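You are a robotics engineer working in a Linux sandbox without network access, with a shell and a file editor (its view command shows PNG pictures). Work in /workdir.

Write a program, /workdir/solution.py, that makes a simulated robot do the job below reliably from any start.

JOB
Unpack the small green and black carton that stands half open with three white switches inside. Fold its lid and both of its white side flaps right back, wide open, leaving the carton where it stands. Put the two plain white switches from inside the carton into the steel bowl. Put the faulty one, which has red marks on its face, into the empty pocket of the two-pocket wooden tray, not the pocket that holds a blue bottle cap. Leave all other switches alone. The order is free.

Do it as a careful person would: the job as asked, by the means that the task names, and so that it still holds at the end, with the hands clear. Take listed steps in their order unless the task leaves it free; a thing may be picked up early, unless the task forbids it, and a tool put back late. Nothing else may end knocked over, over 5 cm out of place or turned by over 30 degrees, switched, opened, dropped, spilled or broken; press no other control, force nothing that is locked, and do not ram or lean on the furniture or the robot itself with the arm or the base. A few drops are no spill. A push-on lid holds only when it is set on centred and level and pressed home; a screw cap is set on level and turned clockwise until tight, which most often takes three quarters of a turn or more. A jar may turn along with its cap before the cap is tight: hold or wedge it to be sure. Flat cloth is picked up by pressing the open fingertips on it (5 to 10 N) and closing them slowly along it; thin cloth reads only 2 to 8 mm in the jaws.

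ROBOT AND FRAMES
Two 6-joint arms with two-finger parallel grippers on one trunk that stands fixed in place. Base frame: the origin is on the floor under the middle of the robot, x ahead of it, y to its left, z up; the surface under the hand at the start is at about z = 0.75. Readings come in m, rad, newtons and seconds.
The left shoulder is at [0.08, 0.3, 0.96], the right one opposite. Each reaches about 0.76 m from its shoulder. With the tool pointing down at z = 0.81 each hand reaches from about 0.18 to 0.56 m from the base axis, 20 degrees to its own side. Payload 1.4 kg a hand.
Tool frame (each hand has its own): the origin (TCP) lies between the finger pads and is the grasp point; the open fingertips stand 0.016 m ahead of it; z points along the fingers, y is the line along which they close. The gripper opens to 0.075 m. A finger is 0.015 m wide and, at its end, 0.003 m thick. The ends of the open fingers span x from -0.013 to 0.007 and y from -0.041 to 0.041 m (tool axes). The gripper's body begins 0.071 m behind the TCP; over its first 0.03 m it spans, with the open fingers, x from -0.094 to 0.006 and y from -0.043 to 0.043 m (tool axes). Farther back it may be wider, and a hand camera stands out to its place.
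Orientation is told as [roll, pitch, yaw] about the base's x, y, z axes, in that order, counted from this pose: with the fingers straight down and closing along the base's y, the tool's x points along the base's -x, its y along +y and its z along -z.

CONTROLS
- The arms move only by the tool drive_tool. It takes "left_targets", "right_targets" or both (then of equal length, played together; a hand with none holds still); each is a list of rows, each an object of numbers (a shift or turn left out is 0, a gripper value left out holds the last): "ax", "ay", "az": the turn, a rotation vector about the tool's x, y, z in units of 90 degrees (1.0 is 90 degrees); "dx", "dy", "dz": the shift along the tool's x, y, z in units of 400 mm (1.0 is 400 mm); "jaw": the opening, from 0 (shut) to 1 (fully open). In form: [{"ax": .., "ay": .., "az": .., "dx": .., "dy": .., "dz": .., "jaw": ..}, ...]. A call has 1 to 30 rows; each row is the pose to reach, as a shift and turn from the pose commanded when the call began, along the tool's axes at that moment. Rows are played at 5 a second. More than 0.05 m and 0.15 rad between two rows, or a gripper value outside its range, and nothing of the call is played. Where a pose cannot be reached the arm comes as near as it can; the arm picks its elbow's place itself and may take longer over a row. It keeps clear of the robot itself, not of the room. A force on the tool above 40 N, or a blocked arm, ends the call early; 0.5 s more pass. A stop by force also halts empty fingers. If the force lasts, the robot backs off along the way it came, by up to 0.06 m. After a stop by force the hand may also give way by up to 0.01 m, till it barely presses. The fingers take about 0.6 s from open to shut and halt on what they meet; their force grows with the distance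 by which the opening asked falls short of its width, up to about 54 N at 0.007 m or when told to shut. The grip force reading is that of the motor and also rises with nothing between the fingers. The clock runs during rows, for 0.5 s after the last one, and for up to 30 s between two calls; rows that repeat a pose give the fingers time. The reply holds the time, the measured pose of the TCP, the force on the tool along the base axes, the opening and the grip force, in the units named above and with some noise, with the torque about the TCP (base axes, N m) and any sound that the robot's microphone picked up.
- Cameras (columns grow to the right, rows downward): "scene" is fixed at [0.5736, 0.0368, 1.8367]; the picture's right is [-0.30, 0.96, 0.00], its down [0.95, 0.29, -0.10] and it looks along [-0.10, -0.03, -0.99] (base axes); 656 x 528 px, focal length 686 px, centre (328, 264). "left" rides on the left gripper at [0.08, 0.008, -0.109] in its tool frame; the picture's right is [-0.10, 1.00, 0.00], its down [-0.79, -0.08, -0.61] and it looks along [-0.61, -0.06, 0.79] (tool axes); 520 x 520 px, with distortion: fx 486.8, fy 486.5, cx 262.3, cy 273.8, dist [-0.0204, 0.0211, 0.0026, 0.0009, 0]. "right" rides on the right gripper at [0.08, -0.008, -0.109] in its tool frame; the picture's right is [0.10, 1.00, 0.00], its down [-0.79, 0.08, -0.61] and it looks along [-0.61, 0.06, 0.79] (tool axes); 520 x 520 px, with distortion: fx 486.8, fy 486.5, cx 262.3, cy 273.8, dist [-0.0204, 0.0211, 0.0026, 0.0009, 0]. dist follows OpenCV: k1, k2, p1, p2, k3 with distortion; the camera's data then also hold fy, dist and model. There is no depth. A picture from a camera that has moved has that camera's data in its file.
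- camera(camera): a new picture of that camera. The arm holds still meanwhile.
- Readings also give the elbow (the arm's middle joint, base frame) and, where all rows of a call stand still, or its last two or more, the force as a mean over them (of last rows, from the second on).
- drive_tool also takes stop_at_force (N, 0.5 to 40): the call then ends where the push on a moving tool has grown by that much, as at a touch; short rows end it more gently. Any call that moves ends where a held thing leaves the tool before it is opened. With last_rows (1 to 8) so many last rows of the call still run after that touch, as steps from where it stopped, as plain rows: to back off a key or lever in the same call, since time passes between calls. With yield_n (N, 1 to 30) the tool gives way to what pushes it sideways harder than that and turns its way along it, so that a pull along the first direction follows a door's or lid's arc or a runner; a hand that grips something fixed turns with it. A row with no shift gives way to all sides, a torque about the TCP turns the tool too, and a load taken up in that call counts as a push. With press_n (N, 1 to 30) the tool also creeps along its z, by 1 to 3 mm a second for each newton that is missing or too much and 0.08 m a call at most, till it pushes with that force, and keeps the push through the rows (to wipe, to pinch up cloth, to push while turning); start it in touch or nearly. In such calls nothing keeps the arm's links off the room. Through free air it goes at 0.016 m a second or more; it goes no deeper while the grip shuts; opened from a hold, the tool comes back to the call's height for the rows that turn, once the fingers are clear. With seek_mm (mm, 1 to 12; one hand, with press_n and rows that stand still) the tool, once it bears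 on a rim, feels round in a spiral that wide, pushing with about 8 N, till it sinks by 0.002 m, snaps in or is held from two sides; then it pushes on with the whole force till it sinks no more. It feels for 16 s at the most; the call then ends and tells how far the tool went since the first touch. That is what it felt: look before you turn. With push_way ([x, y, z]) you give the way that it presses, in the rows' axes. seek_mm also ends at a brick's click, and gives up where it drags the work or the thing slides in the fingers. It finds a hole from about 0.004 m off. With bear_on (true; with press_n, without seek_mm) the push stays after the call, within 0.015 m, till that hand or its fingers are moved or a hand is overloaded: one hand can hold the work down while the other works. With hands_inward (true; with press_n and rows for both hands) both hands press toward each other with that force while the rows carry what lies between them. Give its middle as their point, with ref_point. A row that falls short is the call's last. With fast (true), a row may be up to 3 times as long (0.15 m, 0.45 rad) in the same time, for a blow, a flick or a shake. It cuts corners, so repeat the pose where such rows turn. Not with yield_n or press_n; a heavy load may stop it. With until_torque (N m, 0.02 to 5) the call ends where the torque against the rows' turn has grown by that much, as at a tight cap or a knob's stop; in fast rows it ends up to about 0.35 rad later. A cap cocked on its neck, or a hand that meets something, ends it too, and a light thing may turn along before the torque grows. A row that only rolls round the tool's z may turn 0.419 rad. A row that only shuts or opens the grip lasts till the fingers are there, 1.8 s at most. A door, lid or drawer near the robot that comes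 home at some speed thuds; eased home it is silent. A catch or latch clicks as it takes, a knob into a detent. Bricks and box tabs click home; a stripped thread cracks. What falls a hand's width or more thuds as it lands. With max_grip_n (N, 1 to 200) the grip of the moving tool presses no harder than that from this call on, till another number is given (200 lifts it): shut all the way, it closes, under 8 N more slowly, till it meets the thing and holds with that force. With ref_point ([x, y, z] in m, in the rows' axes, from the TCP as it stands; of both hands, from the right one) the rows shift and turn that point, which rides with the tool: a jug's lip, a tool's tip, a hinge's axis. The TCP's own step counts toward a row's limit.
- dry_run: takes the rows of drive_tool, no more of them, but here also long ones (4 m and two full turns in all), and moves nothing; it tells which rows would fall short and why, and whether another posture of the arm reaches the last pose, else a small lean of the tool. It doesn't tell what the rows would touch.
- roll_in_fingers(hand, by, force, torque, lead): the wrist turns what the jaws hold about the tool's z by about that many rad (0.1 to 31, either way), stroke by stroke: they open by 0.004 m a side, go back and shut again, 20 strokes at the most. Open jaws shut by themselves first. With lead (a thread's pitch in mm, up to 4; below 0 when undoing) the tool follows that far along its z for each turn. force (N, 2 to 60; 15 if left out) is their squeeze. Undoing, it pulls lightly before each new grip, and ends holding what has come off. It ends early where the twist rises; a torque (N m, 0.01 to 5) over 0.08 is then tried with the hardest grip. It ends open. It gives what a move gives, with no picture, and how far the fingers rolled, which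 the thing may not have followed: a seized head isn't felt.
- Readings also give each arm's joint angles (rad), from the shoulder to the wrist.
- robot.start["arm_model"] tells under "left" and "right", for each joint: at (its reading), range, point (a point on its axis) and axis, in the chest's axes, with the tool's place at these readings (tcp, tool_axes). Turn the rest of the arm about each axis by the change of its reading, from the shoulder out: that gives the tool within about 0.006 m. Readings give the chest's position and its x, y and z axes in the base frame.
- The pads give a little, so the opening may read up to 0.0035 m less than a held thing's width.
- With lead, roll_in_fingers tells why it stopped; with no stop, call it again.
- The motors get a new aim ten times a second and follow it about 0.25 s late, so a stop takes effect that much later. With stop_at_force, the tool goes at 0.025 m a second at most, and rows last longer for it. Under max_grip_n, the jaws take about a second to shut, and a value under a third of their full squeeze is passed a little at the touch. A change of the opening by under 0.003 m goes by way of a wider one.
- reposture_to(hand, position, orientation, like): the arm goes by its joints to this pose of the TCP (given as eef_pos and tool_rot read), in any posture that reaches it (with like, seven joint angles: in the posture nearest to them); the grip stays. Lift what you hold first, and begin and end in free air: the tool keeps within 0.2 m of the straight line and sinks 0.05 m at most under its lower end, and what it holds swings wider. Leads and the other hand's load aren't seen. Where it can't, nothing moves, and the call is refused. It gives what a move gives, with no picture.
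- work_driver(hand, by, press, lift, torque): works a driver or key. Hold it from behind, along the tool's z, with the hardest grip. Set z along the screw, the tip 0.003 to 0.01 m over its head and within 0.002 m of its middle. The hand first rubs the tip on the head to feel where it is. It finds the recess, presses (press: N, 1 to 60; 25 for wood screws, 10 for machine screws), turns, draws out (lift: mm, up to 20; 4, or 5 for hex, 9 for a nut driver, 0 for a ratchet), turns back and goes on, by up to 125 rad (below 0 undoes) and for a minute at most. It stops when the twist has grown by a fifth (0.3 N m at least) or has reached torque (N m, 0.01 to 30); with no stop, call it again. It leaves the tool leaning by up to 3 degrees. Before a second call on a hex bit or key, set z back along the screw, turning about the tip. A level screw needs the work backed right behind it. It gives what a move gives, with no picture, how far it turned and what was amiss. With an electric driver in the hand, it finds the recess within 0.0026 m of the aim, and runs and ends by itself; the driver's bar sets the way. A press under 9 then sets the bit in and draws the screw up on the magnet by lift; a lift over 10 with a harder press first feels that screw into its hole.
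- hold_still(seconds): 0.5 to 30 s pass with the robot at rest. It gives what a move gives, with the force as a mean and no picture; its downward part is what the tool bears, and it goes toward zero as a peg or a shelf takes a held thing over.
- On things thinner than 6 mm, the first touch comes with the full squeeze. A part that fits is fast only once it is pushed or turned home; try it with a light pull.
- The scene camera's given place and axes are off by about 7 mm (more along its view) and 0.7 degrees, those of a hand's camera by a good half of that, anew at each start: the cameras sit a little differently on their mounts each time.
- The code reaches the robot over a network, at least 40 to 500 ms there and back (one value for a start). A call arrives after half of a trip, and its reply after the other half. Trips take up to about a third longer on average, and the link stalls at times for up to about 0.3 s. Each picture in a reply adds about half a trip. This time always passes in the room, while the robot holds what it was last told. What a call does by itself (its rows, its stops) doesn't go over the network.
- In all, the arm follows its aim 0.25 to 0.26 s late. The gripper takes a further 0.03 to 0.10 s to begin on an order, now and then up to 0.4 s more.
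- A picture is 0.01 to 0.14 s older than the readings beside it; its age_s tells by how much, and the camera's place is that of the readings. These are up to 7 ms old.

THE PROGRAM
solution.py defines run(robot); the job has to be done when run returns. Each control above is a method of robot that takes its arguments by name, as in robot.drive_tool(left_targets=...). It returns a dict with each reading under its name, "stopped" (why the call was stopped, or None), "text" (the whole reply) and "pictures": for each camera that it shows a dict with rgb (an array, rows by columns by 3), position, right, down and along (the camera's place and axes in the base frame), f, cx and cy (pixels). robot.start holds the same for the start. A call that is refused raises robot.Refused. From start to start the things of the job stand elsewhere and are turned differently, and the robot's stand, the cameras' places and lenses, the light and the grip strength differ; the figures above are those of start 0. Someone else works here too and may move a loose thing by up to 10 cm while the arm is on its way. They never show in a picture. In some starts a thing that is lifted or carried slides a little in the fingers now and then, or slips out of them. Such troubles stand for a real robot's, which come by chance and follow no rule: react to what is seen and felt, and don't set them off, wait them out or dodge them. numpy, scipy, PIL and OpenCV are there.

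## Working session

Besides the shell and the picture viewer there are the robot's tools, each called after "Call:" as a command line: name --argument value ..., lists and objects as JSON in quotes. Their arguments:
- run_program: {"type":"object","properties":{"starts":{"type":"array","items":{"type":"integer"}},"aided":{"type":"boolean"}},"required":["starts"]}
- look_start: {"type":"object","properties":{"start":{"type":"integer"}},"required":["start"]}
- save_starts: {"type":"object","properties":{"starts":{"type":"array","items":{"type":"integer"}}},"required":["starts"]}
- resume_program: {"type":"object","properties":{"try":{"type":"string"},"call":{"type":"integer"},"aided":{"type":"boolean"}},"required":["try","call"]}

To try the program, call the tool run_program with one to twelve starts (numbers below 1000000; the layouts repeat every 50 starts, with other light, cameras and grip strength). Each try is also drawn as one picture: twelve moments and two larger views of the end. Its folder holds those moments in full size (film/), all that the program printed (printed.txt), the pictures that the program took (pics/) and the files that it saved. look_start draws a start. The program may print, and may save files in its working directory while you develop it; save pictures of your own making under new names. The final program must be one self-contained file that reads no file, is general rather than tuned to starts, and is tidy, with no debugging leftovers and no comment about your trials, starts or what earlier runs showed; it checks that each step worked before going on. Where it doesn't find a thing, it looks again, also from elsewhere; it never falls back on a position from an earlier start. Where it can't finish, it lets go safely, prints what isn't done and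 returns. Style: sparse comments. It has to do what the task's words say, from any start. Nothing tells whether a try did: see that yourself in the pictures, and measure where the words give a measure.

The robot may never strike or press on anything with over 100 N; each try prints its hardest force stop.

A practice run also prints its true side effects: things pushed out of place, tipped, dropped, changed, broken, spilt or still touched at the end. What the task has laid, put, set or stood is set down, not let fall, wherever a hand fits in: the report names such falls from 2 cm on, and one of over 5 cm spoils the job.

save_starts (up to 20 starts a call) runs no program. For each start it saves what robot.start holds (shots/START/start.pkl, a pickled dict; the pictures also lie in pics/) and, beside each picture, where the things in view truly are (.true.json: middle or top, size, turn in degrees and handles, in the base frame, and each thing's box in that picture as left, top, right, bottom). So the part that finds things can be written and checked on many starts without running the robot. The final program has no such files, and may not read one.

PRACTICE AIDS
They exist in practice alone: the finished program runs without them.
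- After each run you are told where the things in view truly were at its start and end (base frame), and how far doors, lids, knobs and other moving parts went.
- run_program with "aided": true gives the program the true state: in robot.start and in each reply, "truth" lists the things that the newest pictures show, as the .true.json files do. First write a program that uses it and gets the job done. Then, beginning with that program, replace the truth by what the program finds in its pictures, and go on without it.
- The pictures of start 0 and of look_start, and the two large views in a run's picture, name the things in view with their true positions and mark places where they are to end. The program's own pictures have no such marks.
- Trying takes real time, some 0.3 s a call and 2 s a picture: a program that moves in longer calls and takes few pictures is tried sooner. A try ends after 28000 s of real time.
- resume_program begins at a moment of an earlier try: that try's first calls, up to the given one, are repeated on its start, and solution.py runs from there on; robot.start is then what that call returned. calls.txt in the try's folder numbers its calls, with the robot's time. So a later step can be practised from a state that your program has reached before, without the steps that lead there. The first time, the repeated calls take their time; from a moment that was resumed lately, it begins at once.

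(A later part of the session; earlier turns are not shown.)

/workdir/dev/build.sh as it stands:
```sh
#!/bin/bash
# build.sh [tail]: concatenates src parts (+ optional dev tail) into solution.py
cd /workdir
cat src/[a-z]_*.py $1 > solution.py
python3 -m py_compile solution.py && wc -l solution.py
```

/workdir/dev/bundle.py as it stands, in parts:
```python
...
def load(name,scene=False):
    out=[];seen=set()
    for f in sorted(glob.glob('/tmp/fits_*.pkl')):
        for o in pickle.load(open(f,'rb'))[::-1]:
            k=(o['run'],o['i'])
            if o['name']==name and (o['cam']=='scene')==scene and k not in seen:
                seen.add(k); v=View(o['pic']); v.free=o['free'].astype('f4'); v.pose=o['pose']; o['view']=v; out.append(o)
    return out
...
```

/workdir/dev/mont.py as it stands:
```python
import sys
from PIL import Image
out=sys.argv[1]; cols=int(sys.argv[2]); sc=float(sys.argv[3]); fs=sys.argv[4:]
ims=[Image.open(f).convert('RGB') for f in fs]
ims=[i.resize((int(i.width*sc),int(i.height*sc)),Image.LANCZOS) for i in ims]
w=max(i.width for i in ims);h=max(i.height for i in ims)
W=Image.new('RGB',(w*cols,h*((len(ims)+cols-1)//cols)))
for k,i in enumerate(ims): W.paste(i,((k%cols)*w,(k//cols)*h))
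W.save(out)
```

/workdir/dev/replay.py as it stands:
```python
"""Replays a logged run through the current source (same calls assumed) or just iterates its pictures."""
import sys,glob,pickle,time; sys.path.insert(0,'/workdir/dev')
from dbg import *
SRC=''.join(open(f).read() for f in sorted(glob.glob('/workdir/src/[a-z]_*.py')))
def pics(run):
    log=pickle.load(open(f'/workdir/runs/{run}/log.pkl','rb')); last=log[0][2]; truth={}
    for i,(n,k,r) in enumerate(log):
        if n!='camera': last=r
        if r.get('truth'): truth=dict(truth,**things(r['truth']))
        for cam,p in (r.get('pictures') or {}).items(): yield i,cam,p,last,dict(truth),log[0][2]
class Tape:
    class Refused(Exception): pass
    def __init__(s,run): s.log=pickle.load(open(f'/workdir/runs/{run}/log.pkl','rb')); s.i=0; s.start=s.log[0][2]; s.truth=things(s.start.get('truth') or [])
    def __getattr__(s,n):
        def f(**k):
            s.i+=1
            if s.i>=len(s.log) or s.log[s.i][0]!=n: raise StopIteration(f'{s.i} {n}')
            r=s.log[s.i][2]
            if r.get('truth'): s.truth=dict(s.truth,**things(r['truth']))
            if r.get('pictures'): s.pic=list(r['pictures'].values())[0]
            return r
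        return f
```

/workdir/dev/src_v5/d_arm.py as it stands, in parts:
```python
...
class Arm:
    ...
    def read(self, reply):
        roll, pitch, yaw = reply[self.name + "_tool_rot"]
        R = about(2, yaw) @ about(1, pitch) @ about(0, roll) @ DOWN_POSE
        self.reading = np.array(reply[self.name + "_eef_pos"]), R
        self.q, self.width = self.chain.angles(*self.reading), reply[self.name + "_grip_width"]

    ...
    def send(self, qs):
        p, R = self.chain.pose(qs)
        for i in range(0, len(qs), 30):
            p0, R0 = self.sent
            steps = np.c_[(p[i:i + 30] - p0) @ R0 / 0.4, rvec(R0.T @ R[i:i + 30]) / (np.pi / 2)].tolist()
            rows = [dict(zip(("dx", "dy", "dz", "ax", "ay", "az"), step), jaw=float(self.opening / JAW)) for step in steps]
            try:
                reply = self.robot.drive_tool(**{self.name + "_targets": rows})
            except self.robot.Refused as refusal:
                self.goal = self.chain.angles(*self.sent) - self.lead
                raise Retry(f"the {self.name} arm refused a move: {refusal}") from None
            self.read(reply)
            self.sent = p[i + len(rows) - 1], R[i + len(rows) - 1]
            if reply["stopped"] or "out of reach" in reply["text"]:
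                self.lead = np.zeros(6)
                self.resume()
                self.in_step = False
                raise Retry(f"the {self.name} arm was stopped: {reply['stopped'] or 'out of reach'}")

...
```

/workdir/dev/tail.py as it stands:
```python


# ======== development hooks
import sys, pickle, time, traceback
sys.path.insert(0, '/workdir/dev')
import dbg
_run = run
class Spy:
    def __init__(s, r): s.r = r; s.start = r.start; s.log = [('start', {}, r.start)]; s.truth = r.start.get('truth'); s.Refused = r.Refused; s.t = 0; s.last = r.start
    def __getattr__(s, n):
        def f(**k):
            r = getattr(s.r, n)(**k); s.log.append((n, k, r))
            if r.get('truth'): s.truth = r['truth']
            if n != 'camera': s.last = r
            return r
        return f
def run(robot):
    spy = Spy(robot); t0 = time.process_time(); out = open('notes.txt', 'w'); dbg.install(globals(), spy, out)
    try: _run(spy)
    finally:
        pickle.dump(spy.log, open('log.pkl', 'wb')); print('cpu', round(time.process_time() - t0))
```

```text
truly, parts that move: small pale green carton lid turns from 0 (shut) to 170 (open) degrees: 86.1 at the start, 86.1 to 170 on the way, 170 at the end; small pale green carton left flap turns from 0 (shut) to 175 (open) degrees: 64.9 at the start, 64.9 to 174.5 on the way, 174.5 at the end; small pale green carton right flap turns from 0 (shut) to 175 (open) degrees: 64.9 at the start, 64.9 to 175 on the way, 175 at the end; kitchen scale tare button slides from 0 (shut) to 2 (open) mm: -0 at the start, -0 to -0 on the way, -0 at the end; piano switch rocker turns from 0 (shut) to 10 (open) degrees: 0 at the start, 0 to 0 on the way, 0 at the end; piano switch rocker turns from 0 (shut) to 10 (open) degrees: 0 at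 the start, 0 to 0 on the way, 0 at the end; piano switch rocker turns from 0 (shut) to 10 (open) degrees: 0 at the start, 0 to 0 on the way, 0 at the end; amber battery catch turns from 0 (shut) to 12 (open) degrees: -0 at the start, -0 to -0 on the way, -0 at the end
Done.
cpu 55

start 361: the program ran to its end; ended at 341 s after 134 calls; force stops 0; side effects: none; picture: runs/030_start361/film.png
truly, at the start (base frame, m): small pale green carton lid middle [0.564, 0.03, 0.885], turned to 86.1 degrees (shut 0.0, open 170.0); small pale green carton left flap middle [0.515, 0.115, 0.842], turned to 64.9 degrees (shut 0.0, open 175.0); small pale green carton right flap middle [0.515, -0.055, 0.842], turned to 64.9 degrees (shut 0.0, open 175.0); red-crossed returned switch middle [0.508, 0.03, 0.76], turned 180.0 degrees; divided wooden tray near part top [0.512, -0.23, 0.755], turned -180.0 degrees; piano switch middle [0.508, 0.08, 0.76], turned 180.0 degrees; steel bowl middle [0.539, 0.248, 0.773], turned 78.0 degrees; piano switch middle [0.508, -0.02, 0.76], turned 180.0 degrees; plastic cup middle [0.388, 0.26, 0.788], turned -180.0 degrees; blue bottle cap middle [0.42, -0.23, 0.763], turned -180.0 degrees; divided wooden tray middle [0.468, -0.23, 0.777], turned -180.0 degrees; kitchen scale middle [0.448, 0.49, 0.759], turned 180.0 degrees; piano switch rocker middle [0.508, 0.08, 0.771], turned to 0.0 degrees (shut 0.0, open 10.0); yellow duster middle [0.625, -0.404, 0.757], its own corners [[0.731, -0.328, 0.751], [0.51, -0.31, 0.753], [0.519, -0.486, 0.751], [0.703, -0.504, 0.751]], 67% lying open; piano switch rocker middle [0.508, 0.03, 0.771], turned to 0.0 degrees (shut 0.0, open 10.0); small pale green carton middle [0.508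, 0.03, 0.782], turned -90.0 degrees
truly, at the end (base frame, m): small pale green carton lid middle [0.639, 0.03, 0.829], turned to 170.0 degrees (shut 0.0, open 170.0); small pale green carton left flap middle [0.515, 0.161, 0.816], turned to 175.0 degrees (shut 0.0, open 175.0); small pale green carton right flap middle [0.515, -0.101, 0.816], turned to 175.0 degrees (shut 0.0, open 175.0); red-crossed returned switch middle [0.516, -0.231, 0.763], turned -175.0 degrees; divided wooden tray near part top [0.512, -0.23, 0.755], turned -180.0 degrees; piano switch middle [0.543, 0.26, 0.767], turned 157.0 degrees; steel bowl middle [0.539, 0.248, 0.773], turned 78.0 degrees; piano switch middle [0.534, 0.23, 0.765], turned 174.0 degrees; plastic cup middle [0.388, 0.26, 0.788], turned -180.0 degrees; kitchen scale middle [0.448, 0.49, 0.759], turned 180.0 degrees; blue bottle cap middle [0.42, -0.23, 0.763], turned -180.0 degrees; divided wooden tray middle [0.468, -0.23, 0.777], turned -180.0 degrees; piano switch rocker middle [0.516, -0.231, 0.774], turned to 0.0 degrees (shut 0.0, open 10.0); piano switch rocker middle [0.543, 0.261, 0.778], turned to 0.0 degrees (shut 0.0, open 10.0); piano switch rocker middle [0.534, 0.23, 0.776], turned to 0.0 degrees (shut 0.0, open 10.0); yellow duster middle [0.625, -0.404, 0.757], its own corners [[0.731, -0.328, 0.751], [0.51, -0.31, 0.753], [0.519, -0.486, 0.751], [0.703, -0.504, 0.751]], 67% lying open
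truly, parts that move: small pale green carton lid turns from 0 (shut) to 170 (open) degrees: 86.1 at the start, 86.1 to 170 on the way, 170 at the end; small pale green carton left flap turns from 0 (shut) to 175 (open) degrees: 64.9 at the start, 64.9 to 175 on the way, 175 at the end; small pale green carton right flap turns from 0 (shut) to 175 (open) degrees: 64.9 at the start, 64.9 to 175 on the way, 175 at the end; piano switch rocker turns from 0 (shut) to 10 (open) degrees: 0 at the start, 0 to 0 on the way, 0 at the end; piano switch rocker turns from 0 (shut) to 10 (open) degrees: 0 at the start, 0 to 0 on the way, 0 at the end; piano switch rocker turns from 0 (shut) to 10 (open) degrees: 0 at the start, 0 to 0 on the way, 0 at the end; piano switch rocker turns from 0 (shut) to 10 (open) degrees: 0 at the start, 0 to 0 on the way, 0 at the end; piano switch rocker turns from 0 (shut) to 10 (open) degrees: 0 at the start, 0 to 0 on the way, 0 at the end
Looking again: the switch has moved
Done.
cpu 61

start 355: the program ran to its end; ended at 303 s after 125 calls; force stops 0; side effects: none; picture: runs/030_start355/film.png
truly, at the start (base frame, m): small pale green carton lid middle [0.612, -0.02, 0.885], turned to 86.1 degrees (shut 0.0, open 170.0); small pale green carton left flap middle [0.563, 0.065, 0.842], turned to 64.9 degrees (shut 0.0, open 175.0); small pale green carton right flap middle [0.563, -0.105, 0.842], turned to 64.9 degrees (shut 0.0, open 175.0); red-crossed returned switch middle [0.556, -0.02, 0.76], turned 180.0 degrees; divided wooden tray near part top [0.56, -0.28, 0.755], turned -180.0 degrees; piano switch middle [0.556, 0.03, 0.76], turned 180.0 degrees; steel bowl middle [0.623, 0.178, 0.773],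 turned -116.0 degrees; piano switch middle [0.556, -0.07, 0.76], turned 180.0 degrees; blue bottle cap middle [0.468, -0.28, 0.763], turned -180.0 degrees; plastic cup middle [0.436, 0.21, 0.788], turned -180.0 degrees; divided wooden tray middle [0.516, -0.28, 0.777], turned -180.0 degrees; kitchen scale middle [0.496, 0.44, 0.759], turned 180.0 degrees; piano switch rocker middle [0.556, -0.07, 0.771], turned to 0.0 degrees (shut 0.0, open 10.0); piano switch rocker middle [0.556, 0.03, 0.771], turned to 0.0 degrees (shut 0.0, open 10.0); piano switch rocker middle [0.556, -0.02, 0.771], turned to 0.0 degrees (shut 0.0, open 10.0); small pale green carton middle [0.556, -0.02, 0.782], turned -90.0 degrees
truly, at the end (base frame, m): small pale green carton lid middle [0.686, -0.02, 0.832], turned to 167.4 degrees (shut 0.0, open 170.0); small pale green carton left flap middle [0.563, 0.111, 0.816], turned to 175.0 degrees (shut 0.0, open 175.0); small pale green carton right flap middle [0.563, -0.151, 0.816], turned to 175.0 degrees (shut 0.0, open 175.0); red-crossed returned switch middle [0.562, -0.285, 0.763], turned -177.0 degrees; divided wooden tray near part top [0.56, -0.28, 0.755], turned -180.0 degrees; piano switch middle [0.635, 0.191, 0.765], turned 124.0 degrees; steel bowl middle [0.621, 0.178, 0.773], turned -116.0 degrees; piano switch middle [0.608, 0.176, 0.767], turned 144.0 degrees; blue bottle cap middle [0.468, -0.28, 0.763], turned -180.0 degrees; kitchen scale middle [0.496, 0.44, 0.759], turned 180.0 degrees; plastic cup middle [0.436, 0.21, 0.788], turned -180.0 degrees; divided wooden tray middle [0.516, -0.28, 0.777], turned -180.0 degrees; piano switch rocker middle [0.562, -0.285, 0.774], turned to 0.0 degrees (shut 0.0, open 10.0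)
truly, parts that move: small pale green carton lid turns from 0 (shut) to 170 (open) degrees: 86.1 at the start, 86.1 to 167.4 on the way, 167.4 at the end; small pale green carton left flap turns from 0 (shut) to 175 (open) degrees: 64.9 at the start, 64.9 to 175 on the way, 175 at the end; small pale green carton right flap turns from 0 (shut) to 175 (open) degrees: 64.9 at the start, 64.9 to 175 on the way, 175 at the end; piano switch rocker turns from 0 (shut) to 10 (open) degrees: 0 at the start, 0 to 0 on the way, 0 at the end; piano switch rocker turns from 0 (shut) to 10 (open) degrees: 0 at the start, 0 to 0 on the way, 0 at the end; piano switch rocker turns from 0 (shut) to 10 (open) degrees: 0 at the start, 0 to 0 on the way, 0 at the end; piano switch rocker turns from 0 (shut) to 10 (open) degrees: 0 at the start, 0 to 0 on the way, 0 at the end; piano switch rocker turns from 0 (shut) to 10 (open) degrees: 0 at the start, 0 to 0 on the way, 0 at the end
Done.
cpu 58

start 390: the program ran to its end; ended at 299 s after 124 calls; force stops 0; side effects: none; picture: runs/030_start390/film.png
truly, at the start (base frame, m): small pale green carton lid middle [0.607, -0.02, 0.885], turned to 86.1 degrees (shut 0.0, open 170.0); small pale green carton left flap middle [0.558, 0.065, 0.842], turned to 64.9 degrees (shut 0.0, open 175.0); small pale green carton right flap middle [0.558, -0.105, 0.842], turned to 64.9 degrees (shut 0.0, open 175.0); red-crossed returned switch middle [0.551, -0.02, 0.76], turned 180.0 degrees; divided wooden tray near part top [0.555, -0.28, 0.755], turned -180.0 degrees; piano switch middle [0.551, 0.03, 0.76], turned 180.0 degrees; steel bowl middle [0.614, 0.176, 0.773], turned -84.0 degrees; piano switch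 middle [0.551, -0.07, 0.76], turned 180.0 degrees; blue bottle cap middle [0.463, -0.28, 0.763], turned -180.0 degrees; plastic cup middle [0.431, 0.21, 0.788], turned -180.0 degrees; divided wooden tray middle [0.511, -0.28, 0.777], turned -180.0 degrees; kitchen scale middle [0.491, 0.44, 0.759], turned 180.0 degrees; piano switch rocker middle [0.551, -0.07, 0.771], turned to 0.0 degrees (shut 0.0, open 10.0); piano switch rocker middle [0.551, 0.03, 0.771], turned to 0.0 degrees (shut 0.0, open 10.0); piano switch rocker middle [0.551, -0.02, 0.771], turned to 0.0 degrees (shut 0.0, open 10.0); small pale green carton middle [0.551, -0.02, 0.782], turned -90.0 degrees
truly, at the end (base frame, m): small pale green carton lid middle [0.682, -0.02, 0.829], turned to 170.0 degrees (shut 0.0, open 170.0); small pale green carton left flap middle [0.558, 0.111, 0.817], turned to 172.9 degrees (shut 0.0, open 175.0); small pale green carton right flap middle [0.558, -0.151, 0.816], turned to 175.0 degrees (shut 0.0, open 175.0); red-crossed returned switch middle [0.557, -0.28, 0.763], turned -178.0 degrees; divided wooden tray near part top [0.555, -0.28, 0.755], turned -180.0 degrees; piano switch middle [0.629, 0.187, 0.765], turned 112.0 degrees; steel bowl middle [0.611, 0.177, 0.773], turned -85.0 degrees; piano switch middle [0.599, 0.174, 0.767], turned 133.0 degrees; blue bottle cap middle [0.463, -0.28, 0.763], turned -180.0 degrees; kitchen scale middle [0.491, 0.44, 0.759], turned 180.0 degrees; plastic cup middle [0.431, 0.21, 0.788], turned -180.0 degrees; divided wooden tray middle [0.511, -0.28, 0.777], turned -180.0 degrees; piano switch rocker middle [0.557, -0.28, 0.774], turned to 0.0 degrees (shut 0.0, open 10.0)
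truly, parts that move: small pale green carton lid turns from 0 (shut) to 170 (open) degrees: 86.1 at the start, 86.1 to 170 on the way, 170 at the end; small pale green carton left flap turns from 0 (shut) to 175 (open) degrees: 64.9 at the start, 64.9 to 172.9 on the way, 172.9 at the end; small pale green carton right flap turns from 0 (shut) to 175 (open) degrees: 64.9 at the start, 64.9 to 175 on the way, 175 at the end; piano switch rocker turns from 0 (shut) to 10 (open) degrees: 0 at the start, 0 to 0 on the way, 0 at the end; piano switch rocker turns from 0 (shut) to 10 (open) degrees: 0 at the start, 0 to 0 on the way, 0 at the end; piano switch rocker turns from 0 (shut) to 10 (open) degrees: 0 at the start, 0 to 0 on the way, 0 at the end; piano switch rocker turns from 0 (shut) to 10 (open) degrees: 0 at the start, 0 to 0 on the way, 0 at the end; piano switch rocker turns from 0 (shut) to 10 (open) degrees: 0 at the start, 0 to 0 on the way, 0 at the end
Done.
cpu 57
```

```bash
cd /workdir; cat > dev/marg.py <<'E'
"""Worst margins in the notes of runs."""
import sys,re,glob,numpy as np
for f in sorted(sum((glob.glob(f'/workdir/runs/{a}*/notes.txt') for a in sys.argv[1:]),[])):
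    t=open(f).read(); o=f.split('/')[-2]
    for nm in ('carton','tray','bowl'):
        a=[(float(s),int(n),float(z)) for s,n,z in re.findall(rf'align \w+ {nm} sc ([\d.]+) n (\d+) \|z\| ([\d.]+)',t)]
        k=[float(s) for s in re.findall(rf'track {nm} \[\(([\d.]+)',t)]
        if a: o+=f' | {nm[:2]} al {min(x[0] for x in a):.2f} h{min(x[0]*x[1] for x in a):.0f} z{max(x[2] for x in a):.1f} tr {min(k):.2f}'
    g=[(float(c),float(gp),float(z)) for c,gp,z in re.findall(r'at switch \w+ cost ([\d.]+) gap ([-\d.]+).*?miss \[.*?, .*?, ([-\d.]+)\]',t)]
    p=[(float(c),float(gp),float(z),float(fl)) for c,gp,z,fl in re.findall(r"at place \w+ cost ([\d.]+) gap ([-\d.]+).*?miss \[.*?, .*?, ([-\d.]+)\].*'fall', ([-\d.]+)",t)]
    if g: o+=f' | grasp gap {min(x[1] for x in g):.0f} dz {min(x[2] for x in g):.0f}..{max(x[2] for x in g):.0f}'
    if p: o+=f' | put gap {min(x[1] for x in p):.0f} dz {min(x[2] for x in p):.0f}..{max(x[2] for x in p):.0f} fall {max(x[3]-x[2] for x in p):.0f}'
    print(o, '| retries',t.count('>>> Look'))
E
python3 dev/marg.py 029 030; for s in 371 352 361; do echo == $s; grep -B7 -A9 ">>> Look" runs/030_start$s/notes.txt | grep -vE "track|cups|^ \[" | cut -c1-200; done
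```

```text
029_start306 | ca al 0.80 h119 z3.4 tr 0.53 | bo al 0.82 h48 z2.8 tr 0.81 | grasp gap 6 dz 1..1 | put gap 6 dz -2..-2 fall 18 | retries 19
029_start313 | ca al 0.82 h69 z4.1 tr 0.77 | tr al 0.65 h155 z2.0 tr 0.92 | bo al 0.87 h48 z1.9 tr 0.98 | grasp gap 8 dz -1..2 | put gap 7 dz -1..0 fall 10 | retries 0
029_start329 | ca al 0.77 h83 z2.9 tr 0.66 | tr al 0.57 h146 z1.7 tr 0.91 | bo al 0.73 h44 z3.3 tr 0.59 | grasp gap 6 dz -1..0 | put gap 8 dz -2..-1 fall 8 | retries 0
030_start352 | ca al 0.81 h77 z2.1 tr 0.54 | tr al 0.63 h137 z1.7 tr 0.67 | bo al 0.83 h50 z3.0 tr 0.71 | grasp gap 8 dz -2..1 | put gap 7 dz -3..-1 fall 13 | retries 1
030_start353 | ca al 0.74 h33 z3.3 tr 0.71 | tr al 0.65 h158 z2.3 tr 0.91 | bo al 0.75 h45 z1.9 tr 0.75 | grasp gap 8 dz -1..2 | put gap 7 dz -1..-1 fall 10 | retries 0
030_start355 | ca al 0.81 h88 z3.7 tr 0.55 | tr al 0.69 h145 z3.8 tr 0.73 | bo al 0.82 h53 z3.0 tr 0.94 | grasp gap 8 dz -2..0 | put gap 7 dz -1..-0 fall 13 | retries 0
030_start356 | ca al 0.82 h135 z2.7 tr 0.71 | tr al 0.57 h158 z3.0 tr 0.86 | bo al 0.78 h36 z3.2 tr 0.97 | grasp gap 7 dz -2..1 | put gap 6 dz -1..0 fall 16 | retries 0
030_start358 | ca al 0.76 h66 z2.7 tr 0.57 | tr al 0.64 h121 z2.6 tr 0.90 | bo al 0.82 h31 z2.8 tr 0.88 | grasp gap 6 dz -2..0 | put gap 7 dz -3..-0 fall 17 | retries 0
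030_start359 | ca al 0.68 h95 z2.1 tr 0.64 | tr al 0.64 h158 z1.7 tr 0.96 | bo al 0.76 h40 z2.8 tr 0.65 | grasp gap 8 dz -1..1 | put gap 7 dz -4..-1 fall 10 | retries 0
030_start361 | ca al 0.79 h80 z2.9 tr 0.62 | tr al 0.60 h131 z2.7 tr 0.84 | bo al 0.81 h62 z1.8 tr 0.77 | grasp gap 6 dz -2..1 | put gap 7 dz -2..-0 fall 11 | retries 1
030_start371 | ca al 0.81 h69 z3.1 tr 0.59 | tr al 0.65 h149 z2.0 tr 0.83 | bo al 0.95 h55 z2.1 tr 0.72 | grasp gap 7 dz -2..-1 | put gap 7 dz -1..0 fall 10 | retries 1
030_start389 | ca al 0.75 h120 z3.3 tr 0.58 | tr al 0.66 h147 z2.4 tr 0.86 | bo al 0.89 h60 z2.3 tr 0.76 | grasp gap 8 dz 0..1 | put gap 7 dz -1..-1 fall 12 | retries 0
030_start390 | ca al 0.79 h68 z2.1 tr 0.68 | tr al 0.62 h137 z1.7 tr 0.94 | bo al 0.92 h41 z2.9 tr 0.81 | grasp gap 8 dz -1..0 | put gap 7 dz -2..0 fall 10 | retries 0
030_start393 | ca al 0.73 h79 z3.1 tr 0.70 | tr al 0.65 h152 z1.8 tr 0.95 | bo al 0.68 h50 z3.0 tr 0.91 | grasp gap 8 dz -1..2 | put gap 7 dz -2..-1 fall 11 | retries 0
030_start394 | ca al 0.80 h95 z3.5 tr 0.71 | tr al 0.62 h159 z2.7 tr 0.85 | bo al 0.81 h45 z2.8 tr 0.96 | grasp gap 8 dz -0..1 | put gap 7 dz -1..-0 fall 12 | retries 0
== 371
[61 t159] red [-0.005 -0.002]
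[63 t169] align left carton sc 0.96 n 263 |z| 1.5 moved [1.0, 0.5] ang [0.6, 167.8, 170.3, 174.3] true 
[63 t169] close 0.9 1.0 moved [-2.1, 0.1, 0.0] -0.1 [0.0, 0.0] red 0.0
[65 t174] align left carton sc 0.97 n 160 |z| 0.8 moved [0.1, 0.6] ang [0.8, 168.3, 170.3, 174.4] true 
[65 t174] close 0.59 0.76 moved [0.4, -0.4, 0.0] 0.2 [0.0, 0.0] red 0
[67 t176] align left carton sc 0.82 n 157 |z| 0.7 moved [0.1, -0.3] ang [0.8, 168.4, 170.3, 174.3] true 
[67 t176] close 0.12 0.71 moved [-7.9, -9.8, 0.0] -0.4 [0.0, 0.0] red 0
[67 t176] >>> Looking again: the switch has moved
[70 t186] switches [(1.0, 1.0, [512.3, 76.9, 760.5], [0.6, 0.0]), (1.0, 1.0, [516.6, 31.9, 760.5], [-1.0, 0.0])] []
[70 t186] red [-0.002 -0.002]
[72 t195] align left carton sc 0.96 n 264 |z| 0.6 moved [0.0, 0.1] ang [0.4, 168.1, 170.3, 174.3] true 
[72 t195] close 0.92 1.0 moved [-1.8, -0.6, 0.0] -0.3 [0.0, 0.0] red -0.004
== 352
[92 t224] align left carton sc 0.94 n 189 |z| 1.1 moved [0.6, 0.2] ang [-0.4, 169.9, 174.4, 173.7] true 
[92 t224] close 0.87 0.58 moved [-0.7, -0.0, 0.0] -0.2 [0.0, 0.0] red 0
[94 t227] align left carton sc 0.90 n 198 |z| 1.9 moved [0.2, 0.3] ang [-0.6, 169.6, 174.4, 173.8] true 
[94 t227] close 0.9 0.14 moved [-3.9, 6.8, 0.0] -0.7 [0.0, 0.0] red 0
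[96 t229] align left carton sc 0.87 n 151 |z| 0.6 moved [0.0, 0.0] ang [-0.6, 169.5, 174.4, 173.5] true 
[96 t229] close 0.0 0.0 moved [-27.3, -9.1, 0.0] 0.0 [0.0, 0.0] red 0
[98 t233] at switch left cost 2.2 gap 7.9 tilt 36 elbow 32 miss [0.4, 0.7, -1.9] F [-1.1, 1.3, 2.2] w 0.0439 
[100 t236] >>> Looking again: the fingers missed the switch
[103 t246] switches [(1.0, 1.0, [561.8, -18.1, 760.5], [175.4, 0.0])] []
[103 t246] red [0.011]
[105 t254] align left carton sc 0.96 n 357 |z| 1.1 moved [0.3, 0.2] ang [-1.0, 169.8, 174.5, 173.5] true 
[105 t254] close 0.89 1.0 moved [-1.2, 0.7, 0.0] 1.1 [0.0, 0.0] red 0.019
[107 t258] align left carton sc 0.99 n 156 |z| 0.7 moved [0.0, 0.4] ang [-0.7, 169.7, 174.5, 173.2] true 
== 361
[63 t166] red [ 0.    -0.003]
[65 t176] align left carton sc 0.96 n 264 |z| 1.2 moved [1.1, -0.4] ang [-0.2, 169.5, 174.9, 174.7] true 
[65 t176] close 0.93 1.0 moved [-1.1, 0.2, 0.0] 0.7 [0.0, 0.0] red -0.002
[67 t181] align left carton sc 0.92 n 208 |z| 1.3 moved [0.8, 0.5] ang [-0.1, 170.0, 174.9, 174.8] true 
[67 t181] close 0.76 0.82 moved [0.2, -0.2, 0.0] 0.3 [0.0, 0.0] red 0
[69 t184] align left carton sc 0.88 n 177 |z| 0.8 moved [0.0, -0.2] ang [-0.0, 170.1, 174.9, 174.6] true 
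[69 t184] close 0.11 0.56 moved [-9.6, 7.9, 0.0] -2.0 [0.0, 0.0] red 0
[69 t184] >>> Looking again: the switch has moved
[72 t193] switches [(1.0, 1.0, [507.3, 80.3, 760.5], [-0.3, 0.0]), (1.0, 1.0, [510.3, 37.4, 760.5], [176.9, 0.0])] []
[72 t193] red [-0. -0.]
[74 t202] align left carton sc 0.97 n 288 |z| 1.1 moved [0.0, -0.0] ang [-0.3, 170.0, 174.9, 174.6] true 
[74 t202] close 0.95 1.0 moved [-1.0, -0.2, 0.0] 1.5 [0.0, 0.0] red -0.003
[76 t207] align left carton sc 0.91 n 171 |z| 0.7 moved [0.2, -0.5] ang [-0.2, 170.0, 174.6, 174.6] true 
```

```bash
cd /workdir; python3 dev/mont.py view/m.png 3 0.8 $(ls runs/030_start356/dbg/*tray.jpg | head -3) $(ls runs/030_start361/dbg/*tray.jpg | tail -3); grep "align.*tray" runs/030_start356/notes.txt runs/030_start361/notes.txt | cut -c1-140
```

```text
runs/030_start356/notes.txt:[51 t146] align right tray sc 0.88 n 265 |z| 3.0 moved [0.5, -3.1] ang [0.2] true 
runs/030_start356/notes.txt:[53 t150] align right tray sc 0.66 n 240 |z| 1.3 moved [0.5, -0.2] ang [-0.1] true 
runs/030_start356/notes.txt:[55 t154] align right tray sc 0.57 n 325 |z| 1.2 moved [0.1, 1.5] ang [-0.2] true 
runs/030_start356/notes.txt:[57 t157] align right tray sc 0.71 n 238 |z| 0.9 moved [0.4, -0.3] ang [0.1] true 
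runs/030_start356/notes.txt:[61 t166] align right tray sc 0.79 n 435 |z| 0.7 moved [-0.6, 0.7] ang [0.1] true 
runs/030_start361/notes.txt:[51 t142] align right tray sc 0.91 n 233 |z| 2.7 moved [-0.1, -3.0] ang [360.0] true 
runs/030_start361/notes.txt:[53 t146] align right tray sc 0.80 n 246 |z| 0.8 moved [0.0, -0.1] ang [360.0] true 
runs/030_start361/notes.txt:[55 t149] align right tray sc 0.71 n 285 |z| 1.3 moved [0.2, 0.5] ang [359.6] true 
runs/030_start361/notes.txt:[57 t152] align right tray sc 0.60 n 219 |z| 1.2 moved [-0.0, 0.5] ang [359.9] true 
runs/030_start361/notes.txt:[61 t161] align right tray sc 0.88 n 428 |z| 0.5 moved [0.2, 0.1] ang [359.9] true 
```

View /workdir/view/m.png

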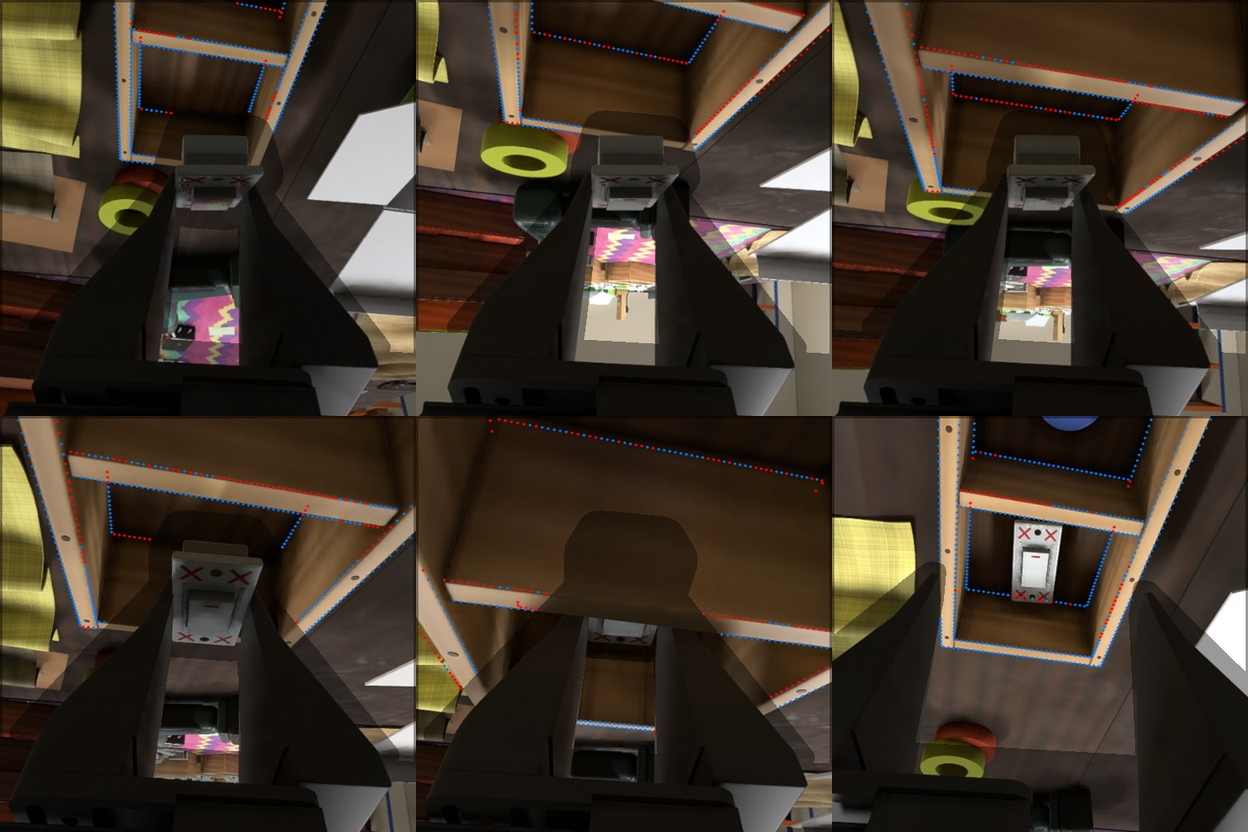

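```bash
cd /workdir; cat dev/slides.py; cat dev/events.py | head -40
```

```text
import sys; sys.path.insert(0,'dev')
from replay import *
from scipy.spatial.transform import Rotation as Ro
for rn in sys.argv[1:]:
    rn=rn.replace('runs/',''); log=pickle.load(open(f'runs/{rn}/log.pkl','rb')); last=log[0][2]; out=[]; cur={}
    for i,(n,k,r) in enumerate(log):
        if n=='camera' or not r.get('truth'): continue
        for a in('left','right'):
            w=r[a+'_grip_width']; sw=things(r['truth'])['sw']; p=np.array(r[a+'_eef_pos'])
            t=min(sw,key=lambda t:np.linalg.norm(t['centre']-p)) if sw else None
            if t and .015<w<.03 and np.linalg.norm(t['centre']-p)<.05:
                R=Ro.from_euler('xyz',r[a+'_tool_rot']).as_matrix()@np.diag([-1,1,-1]); cur.setdefault(a,[]).append(np.r_[R.T@(t['centre']-p),w,r[a+'_grasp_force']/1e3])
            elif a in cur and not .015<w<.03:
                c=np.array(cur.pop(a))*1e3; out.append(f'{a[0]}{np.ptp(c[:,:3],axis=0).round().astype(int).tolist()} w{c[:,3].min():.1f}-{c[:,3].max():.1f} F{c[:,4].min():.0f}')
    print(rn,*out)
import sys; sys.path.insert(0,'dev')
from replay import *
for run in sys.argv[1:]:
    run=run.replace('runs/',''); log=pickle.load(open(f'runs/{run}/log.pkl','rb')); prev={}; last=log[0][2]
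    for i,(n,k,r) in enumerate(log):
        if n!='camera': last=r
        if r.get('sound') or 'thud' in r.get('text',''): print(run,i,'SOUND',r.get('sound'),r['text'][-150:])
        if not r.get('truth'): continue
        cur={}
        for t in r['truth']:
            if t['name'] in('steel bowl','plastic cup','divided wooden tray','piano switch','red-crossed returned switch','small pale green carton'): cur.setdefault(t['name'],[]).append(t)
        for name,ts in cur.items():
            for t in ts:
                c=np.array(t['centre']); old=prev.get(name,[])
                d=min([np.linalg.norm(c-o) for o in old] or [0])
                held=min(np.linalg.norm(c-last[a+'_eef_pos']) if last[a+'_grip_width']<.036 else 9 for a in('left','right'))<.04
                if d>.003 and not held: print(run,i,name[:5],t['centre'],t.get('yaw'),t.get('tilt'),f'd {d*1e3:.0f}')
            prev[name]=[np.array(t['centre']) for t in ts]+(prev.get(name,[]) if name=='piano switch' else [])
```

```bash
cd /workdir; cat > dev/slides2.py <<'E'
"""Shift of the held switch between hand pictures of one carry (pixels), and the range of the grip width."""
import sys; sys.path.insert(0,'dev')
from replay import *
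def grad(p):
    g=np.log(p['rgb'].astype('f4').mean(2)+10); g=cv2.GaussianBlur(g,(0,0),1.2)
    return np.minimum(np.hypot(cv2.Sobel(g,cv2.CV_32F,1,0),cv2.Sobel(g,cv2.CV_32F,0,1)),.4)
for rn in sys.argv[1:]:
    rn=rn.replace('runs/',''); log=pickle.load(open(f'runs/{rn}/log.pkl','rb')); cur={'left':[], 'right':[]}; W={'left':[], 'right':[]}; out=[]; shut={}
    for n,k,r in log[1:]:
        for a in cur:
            if a+'_targets' in k: shut[a]=k[a+'_targets'][-1]['jaw']==0
            w=r.get(a+'_grip_width')
            if w is None: continue
            if shut.get(a) and w>.01:
                W[a].append(w)
                if a in (r.get('pictures') or {}): cur[a].append(grad(r['pictures'][a]))
            elif W[a]:
                s=[]
                for g in cur[a][1:3]:
                    m=cv2.matchTemplate(g[120:290,190:335],cur[a][0][160:250,225:300],cv2.TM_CCOEFF_NORMED); v,u=np.unravel_index(m.argmax(),m.shape); s.append(int(np.hypot(v-40,u-35)))
                out.append(f'{a[0]}{s} dw{np.ptp(W[a])*1e3:.1f}'+(' LOST' if shut.get(a) else '')); cur[a]=[]; W[a]=[]
    print(rn,*out)
E
python3 dev/slides2.py runs/030* runs/029* runs/028* runs/020* runs/016*
```

```text
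030_start352 r[] dw0.0 l[] dw0.3 l[] dw0.0
030_start353 r[] dw0.0 r[] dw0.6 l[] dw0.0 r[] dw0.0 l[] dw0.0
030_start355 r[] dw0.0 l[] dw0.0 l[] dw0.0
030_start356 r[] dw0.0 l[] dw0.1 l[] dw0.4
030_start358 r[] dw0.0 l[] dw0.1 l[] dw0.0
030_start359 r[] dw0.0 l[] dw0.1 l[] dw0.0
030_start361 r[] dw0.0 l[] dw0.0 l[] dw0.0
030_start371 r[] dw0.0 l[] dw0.0 l[] dw0.0
030_start389 r[] dw0.0 l[] dw0.0 l[] dw0.0
030_start390 r[] dw0.0 l[] dw0.0 l[] dw0.0
030_start393 r[] dw0.0 l[] dw0.0 l[] dw0.0
030_start394 r[] dw0.0 l[] dw0.0 l[] dw0.1
029_start306 l[] dw0.0
029_start313 r[] dw0.0 l[] dw0.0 l[] dw0.0
029_start329 r[] dw0.0 l[] dw0.0 l[] dw0.0
028_start5003 r[] dw0.0 r[] dw0.0 l[] dw0.1 r[] dw0.1 l[] dw0.0
028_start5024 r[] dw0.0 l[] dw0.0 l[] dw0.0
028_start5033 r[] dw0.0 l[] dw0.1 l[] dw0.0
028_start5056 r[] dw0.0 l[] dw0.3 l[] dw0.1
028_start5075 r[] dw0.0 l[] dw0.0 l[] dw0.1
028_start5079 r[] dw0.1 l[] dw0.0 l[] dw0.3
020_start224 r[] dw0.0 l[] dw0.0 l[] dw0.0
020_start225 r[] dw0.0 l[] dw0.0 l[] dw0.0
020_start226 r[] dw0.0 l[] dw0.0 l[] dw0.0
020_start227 r[] dw0.0 l[] dw0.2 l[] dw0.0
020_start228 r[] dw0.0 l[] dw0.1 l[] dw0.2
020_start230 r[] dw0.4 r[] dw0.0 r[] dw0.0 l[] dw0.0 l[] dw0.0
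020_start231 r[] dw0.0 l[] dw0.0 l[] dw0.0
020_start232 r[] dw0.0 l[] dw0.0 l[] dw0.1
016_start108 r[] dw0.0
016_start202 r[] dw0.0 l[] dw0.0 l[] dw0.2
016_start204 r[] dw0.0 l[] dw0.0 l[] dw0.1
016_start205 r[] dw0.0 l[] dw0.0 l[] dw0.0
016_start207 r[] dw0.0 l[] dw0.0 l[] dw0.0
016_start209 r[] dw0.0 r[] dw0.0 l[] dw0.0 l[] dw0.0
016_start210 r[] dw0.0 l[] dw0.1 l[] dw0.0
016_start211 r[] dw0.0 l[] dw0.2 l[] dw0.0
016_start212 r[] dw0.0 l[] dw0.0 l[] dw0.0
016_start213 r[] dw0.0 l[] dw0.1 l[] dw0.1
```

```bash
cd /workdir; python3 - <<'E'
s=open('dev/slides2.py').read()
s=s.replace("            if w is None: continue\n","            if w is None:\n                if W[a] and a in (r.get('pictures') or {}): cur[a].append(grad(r['pictures'][a]))\n                continue\n")
open('dev/slides2.py','w').write(s)
E
python3 dev/slides2.py runs/030* runs/029* runs/028* runs/020* runs/016* | sed 's/ dw0.[0-9]//g'
```

```text
030_start352 r[0, 0] l[0, 0] l[0, 0]
030_start353 r[0, 0] r[0, 0] l[0, 0] r[0, 0] l[1, 1]
030_start355 r[0, 0] l[0, 1] l[1, 0]
030_start356 r[0, 0] l[0, 0] l[1, 1]
030_start358 r[0, 0] l[0, 0] l[0, 0]
030_start359 r[0, 0] l[0, 1] l[0, 0]
030_start361 r[0, 0] l[0, 0] l[0, 0]
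030_start371 r[0, 0] l[0, 0] l[1, 2]
030_start389 r[0, 0] l[0, 0] l[0, 0]
030_start390 r[0, 0] l[0, 0] l[0, 0]
030_start393 r[0, 0] l[0, 0] l[1, 0]
030_start394 r[0, 0] l[0, 0] l[0, 0]
029_start306 l[0, 0]
029_start313 r[0, 0] l[1, 1] l[1, 1]
029_start329 r[0, 0] l[0, 0] l[0, 0]
028_start5003 r[0, 0] r[0, 0] l[0, 0] r[0, 0] l[0, 0]
028_start5024 r[0, 0] l[0, 0] l[0, 0]
028_start5033 r[0, 0] l[0, 0] l[0, 0]
028_start5056 r[0, 0] l[0, 0] l[1, 1]
028_start5075 r[0, 0] l[0, 0] l[0, 0]
028_start5079 r[0, 0] l[0, 0] l[0, 0]
020_start224 r[0, 0] l[0, 1] l[0, 1]
020_start225 r[0, 0] l[0, 1] l[0, 0]
020_start226 r[0, 0] l[0, 0] l[1, 0]
020_start227 r[0, 0] l[0, 0] l[0, 1]
020_start228 r[0, 0] l[0, 0] l[0, 0]
020_start230 r[0, 0] r[] r[0, 0] l[0, 0] l[0, 0]
020_start231 r[0, 0] l[0, 0] l[1, 0]
020_start232 r[0, 0] l[0, 0] l[0, 0]
016_start108 r[0, 0]
016_start202 r[0, 0] l[0, 0] l[0, 0]
016_start204 r[0, 0] l[0, 0] l[1, 0]
016_start205 r[0, 0] l[1, 1] l[1, 1]
016_start207 r[0, 0] l[0, 0] l[0, 0]
016_start209 r[0, 0] r[0, 0] l[1, 0] l[0, 0]
016_start210 r[0, 0] l[0, 0] l[1, 0]
016_start211 r[0, 0] l[0, 0] l[1, 1]
016_start212 r[0, 0] l[0, 0] l[1, 1]
016_start213 r[0, 0] l[0, 1] l[1, 1]
```

```bash
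cd /workdir; dev/build.sh dev/tail_drop.py
```

```text
1519 solution.py
```

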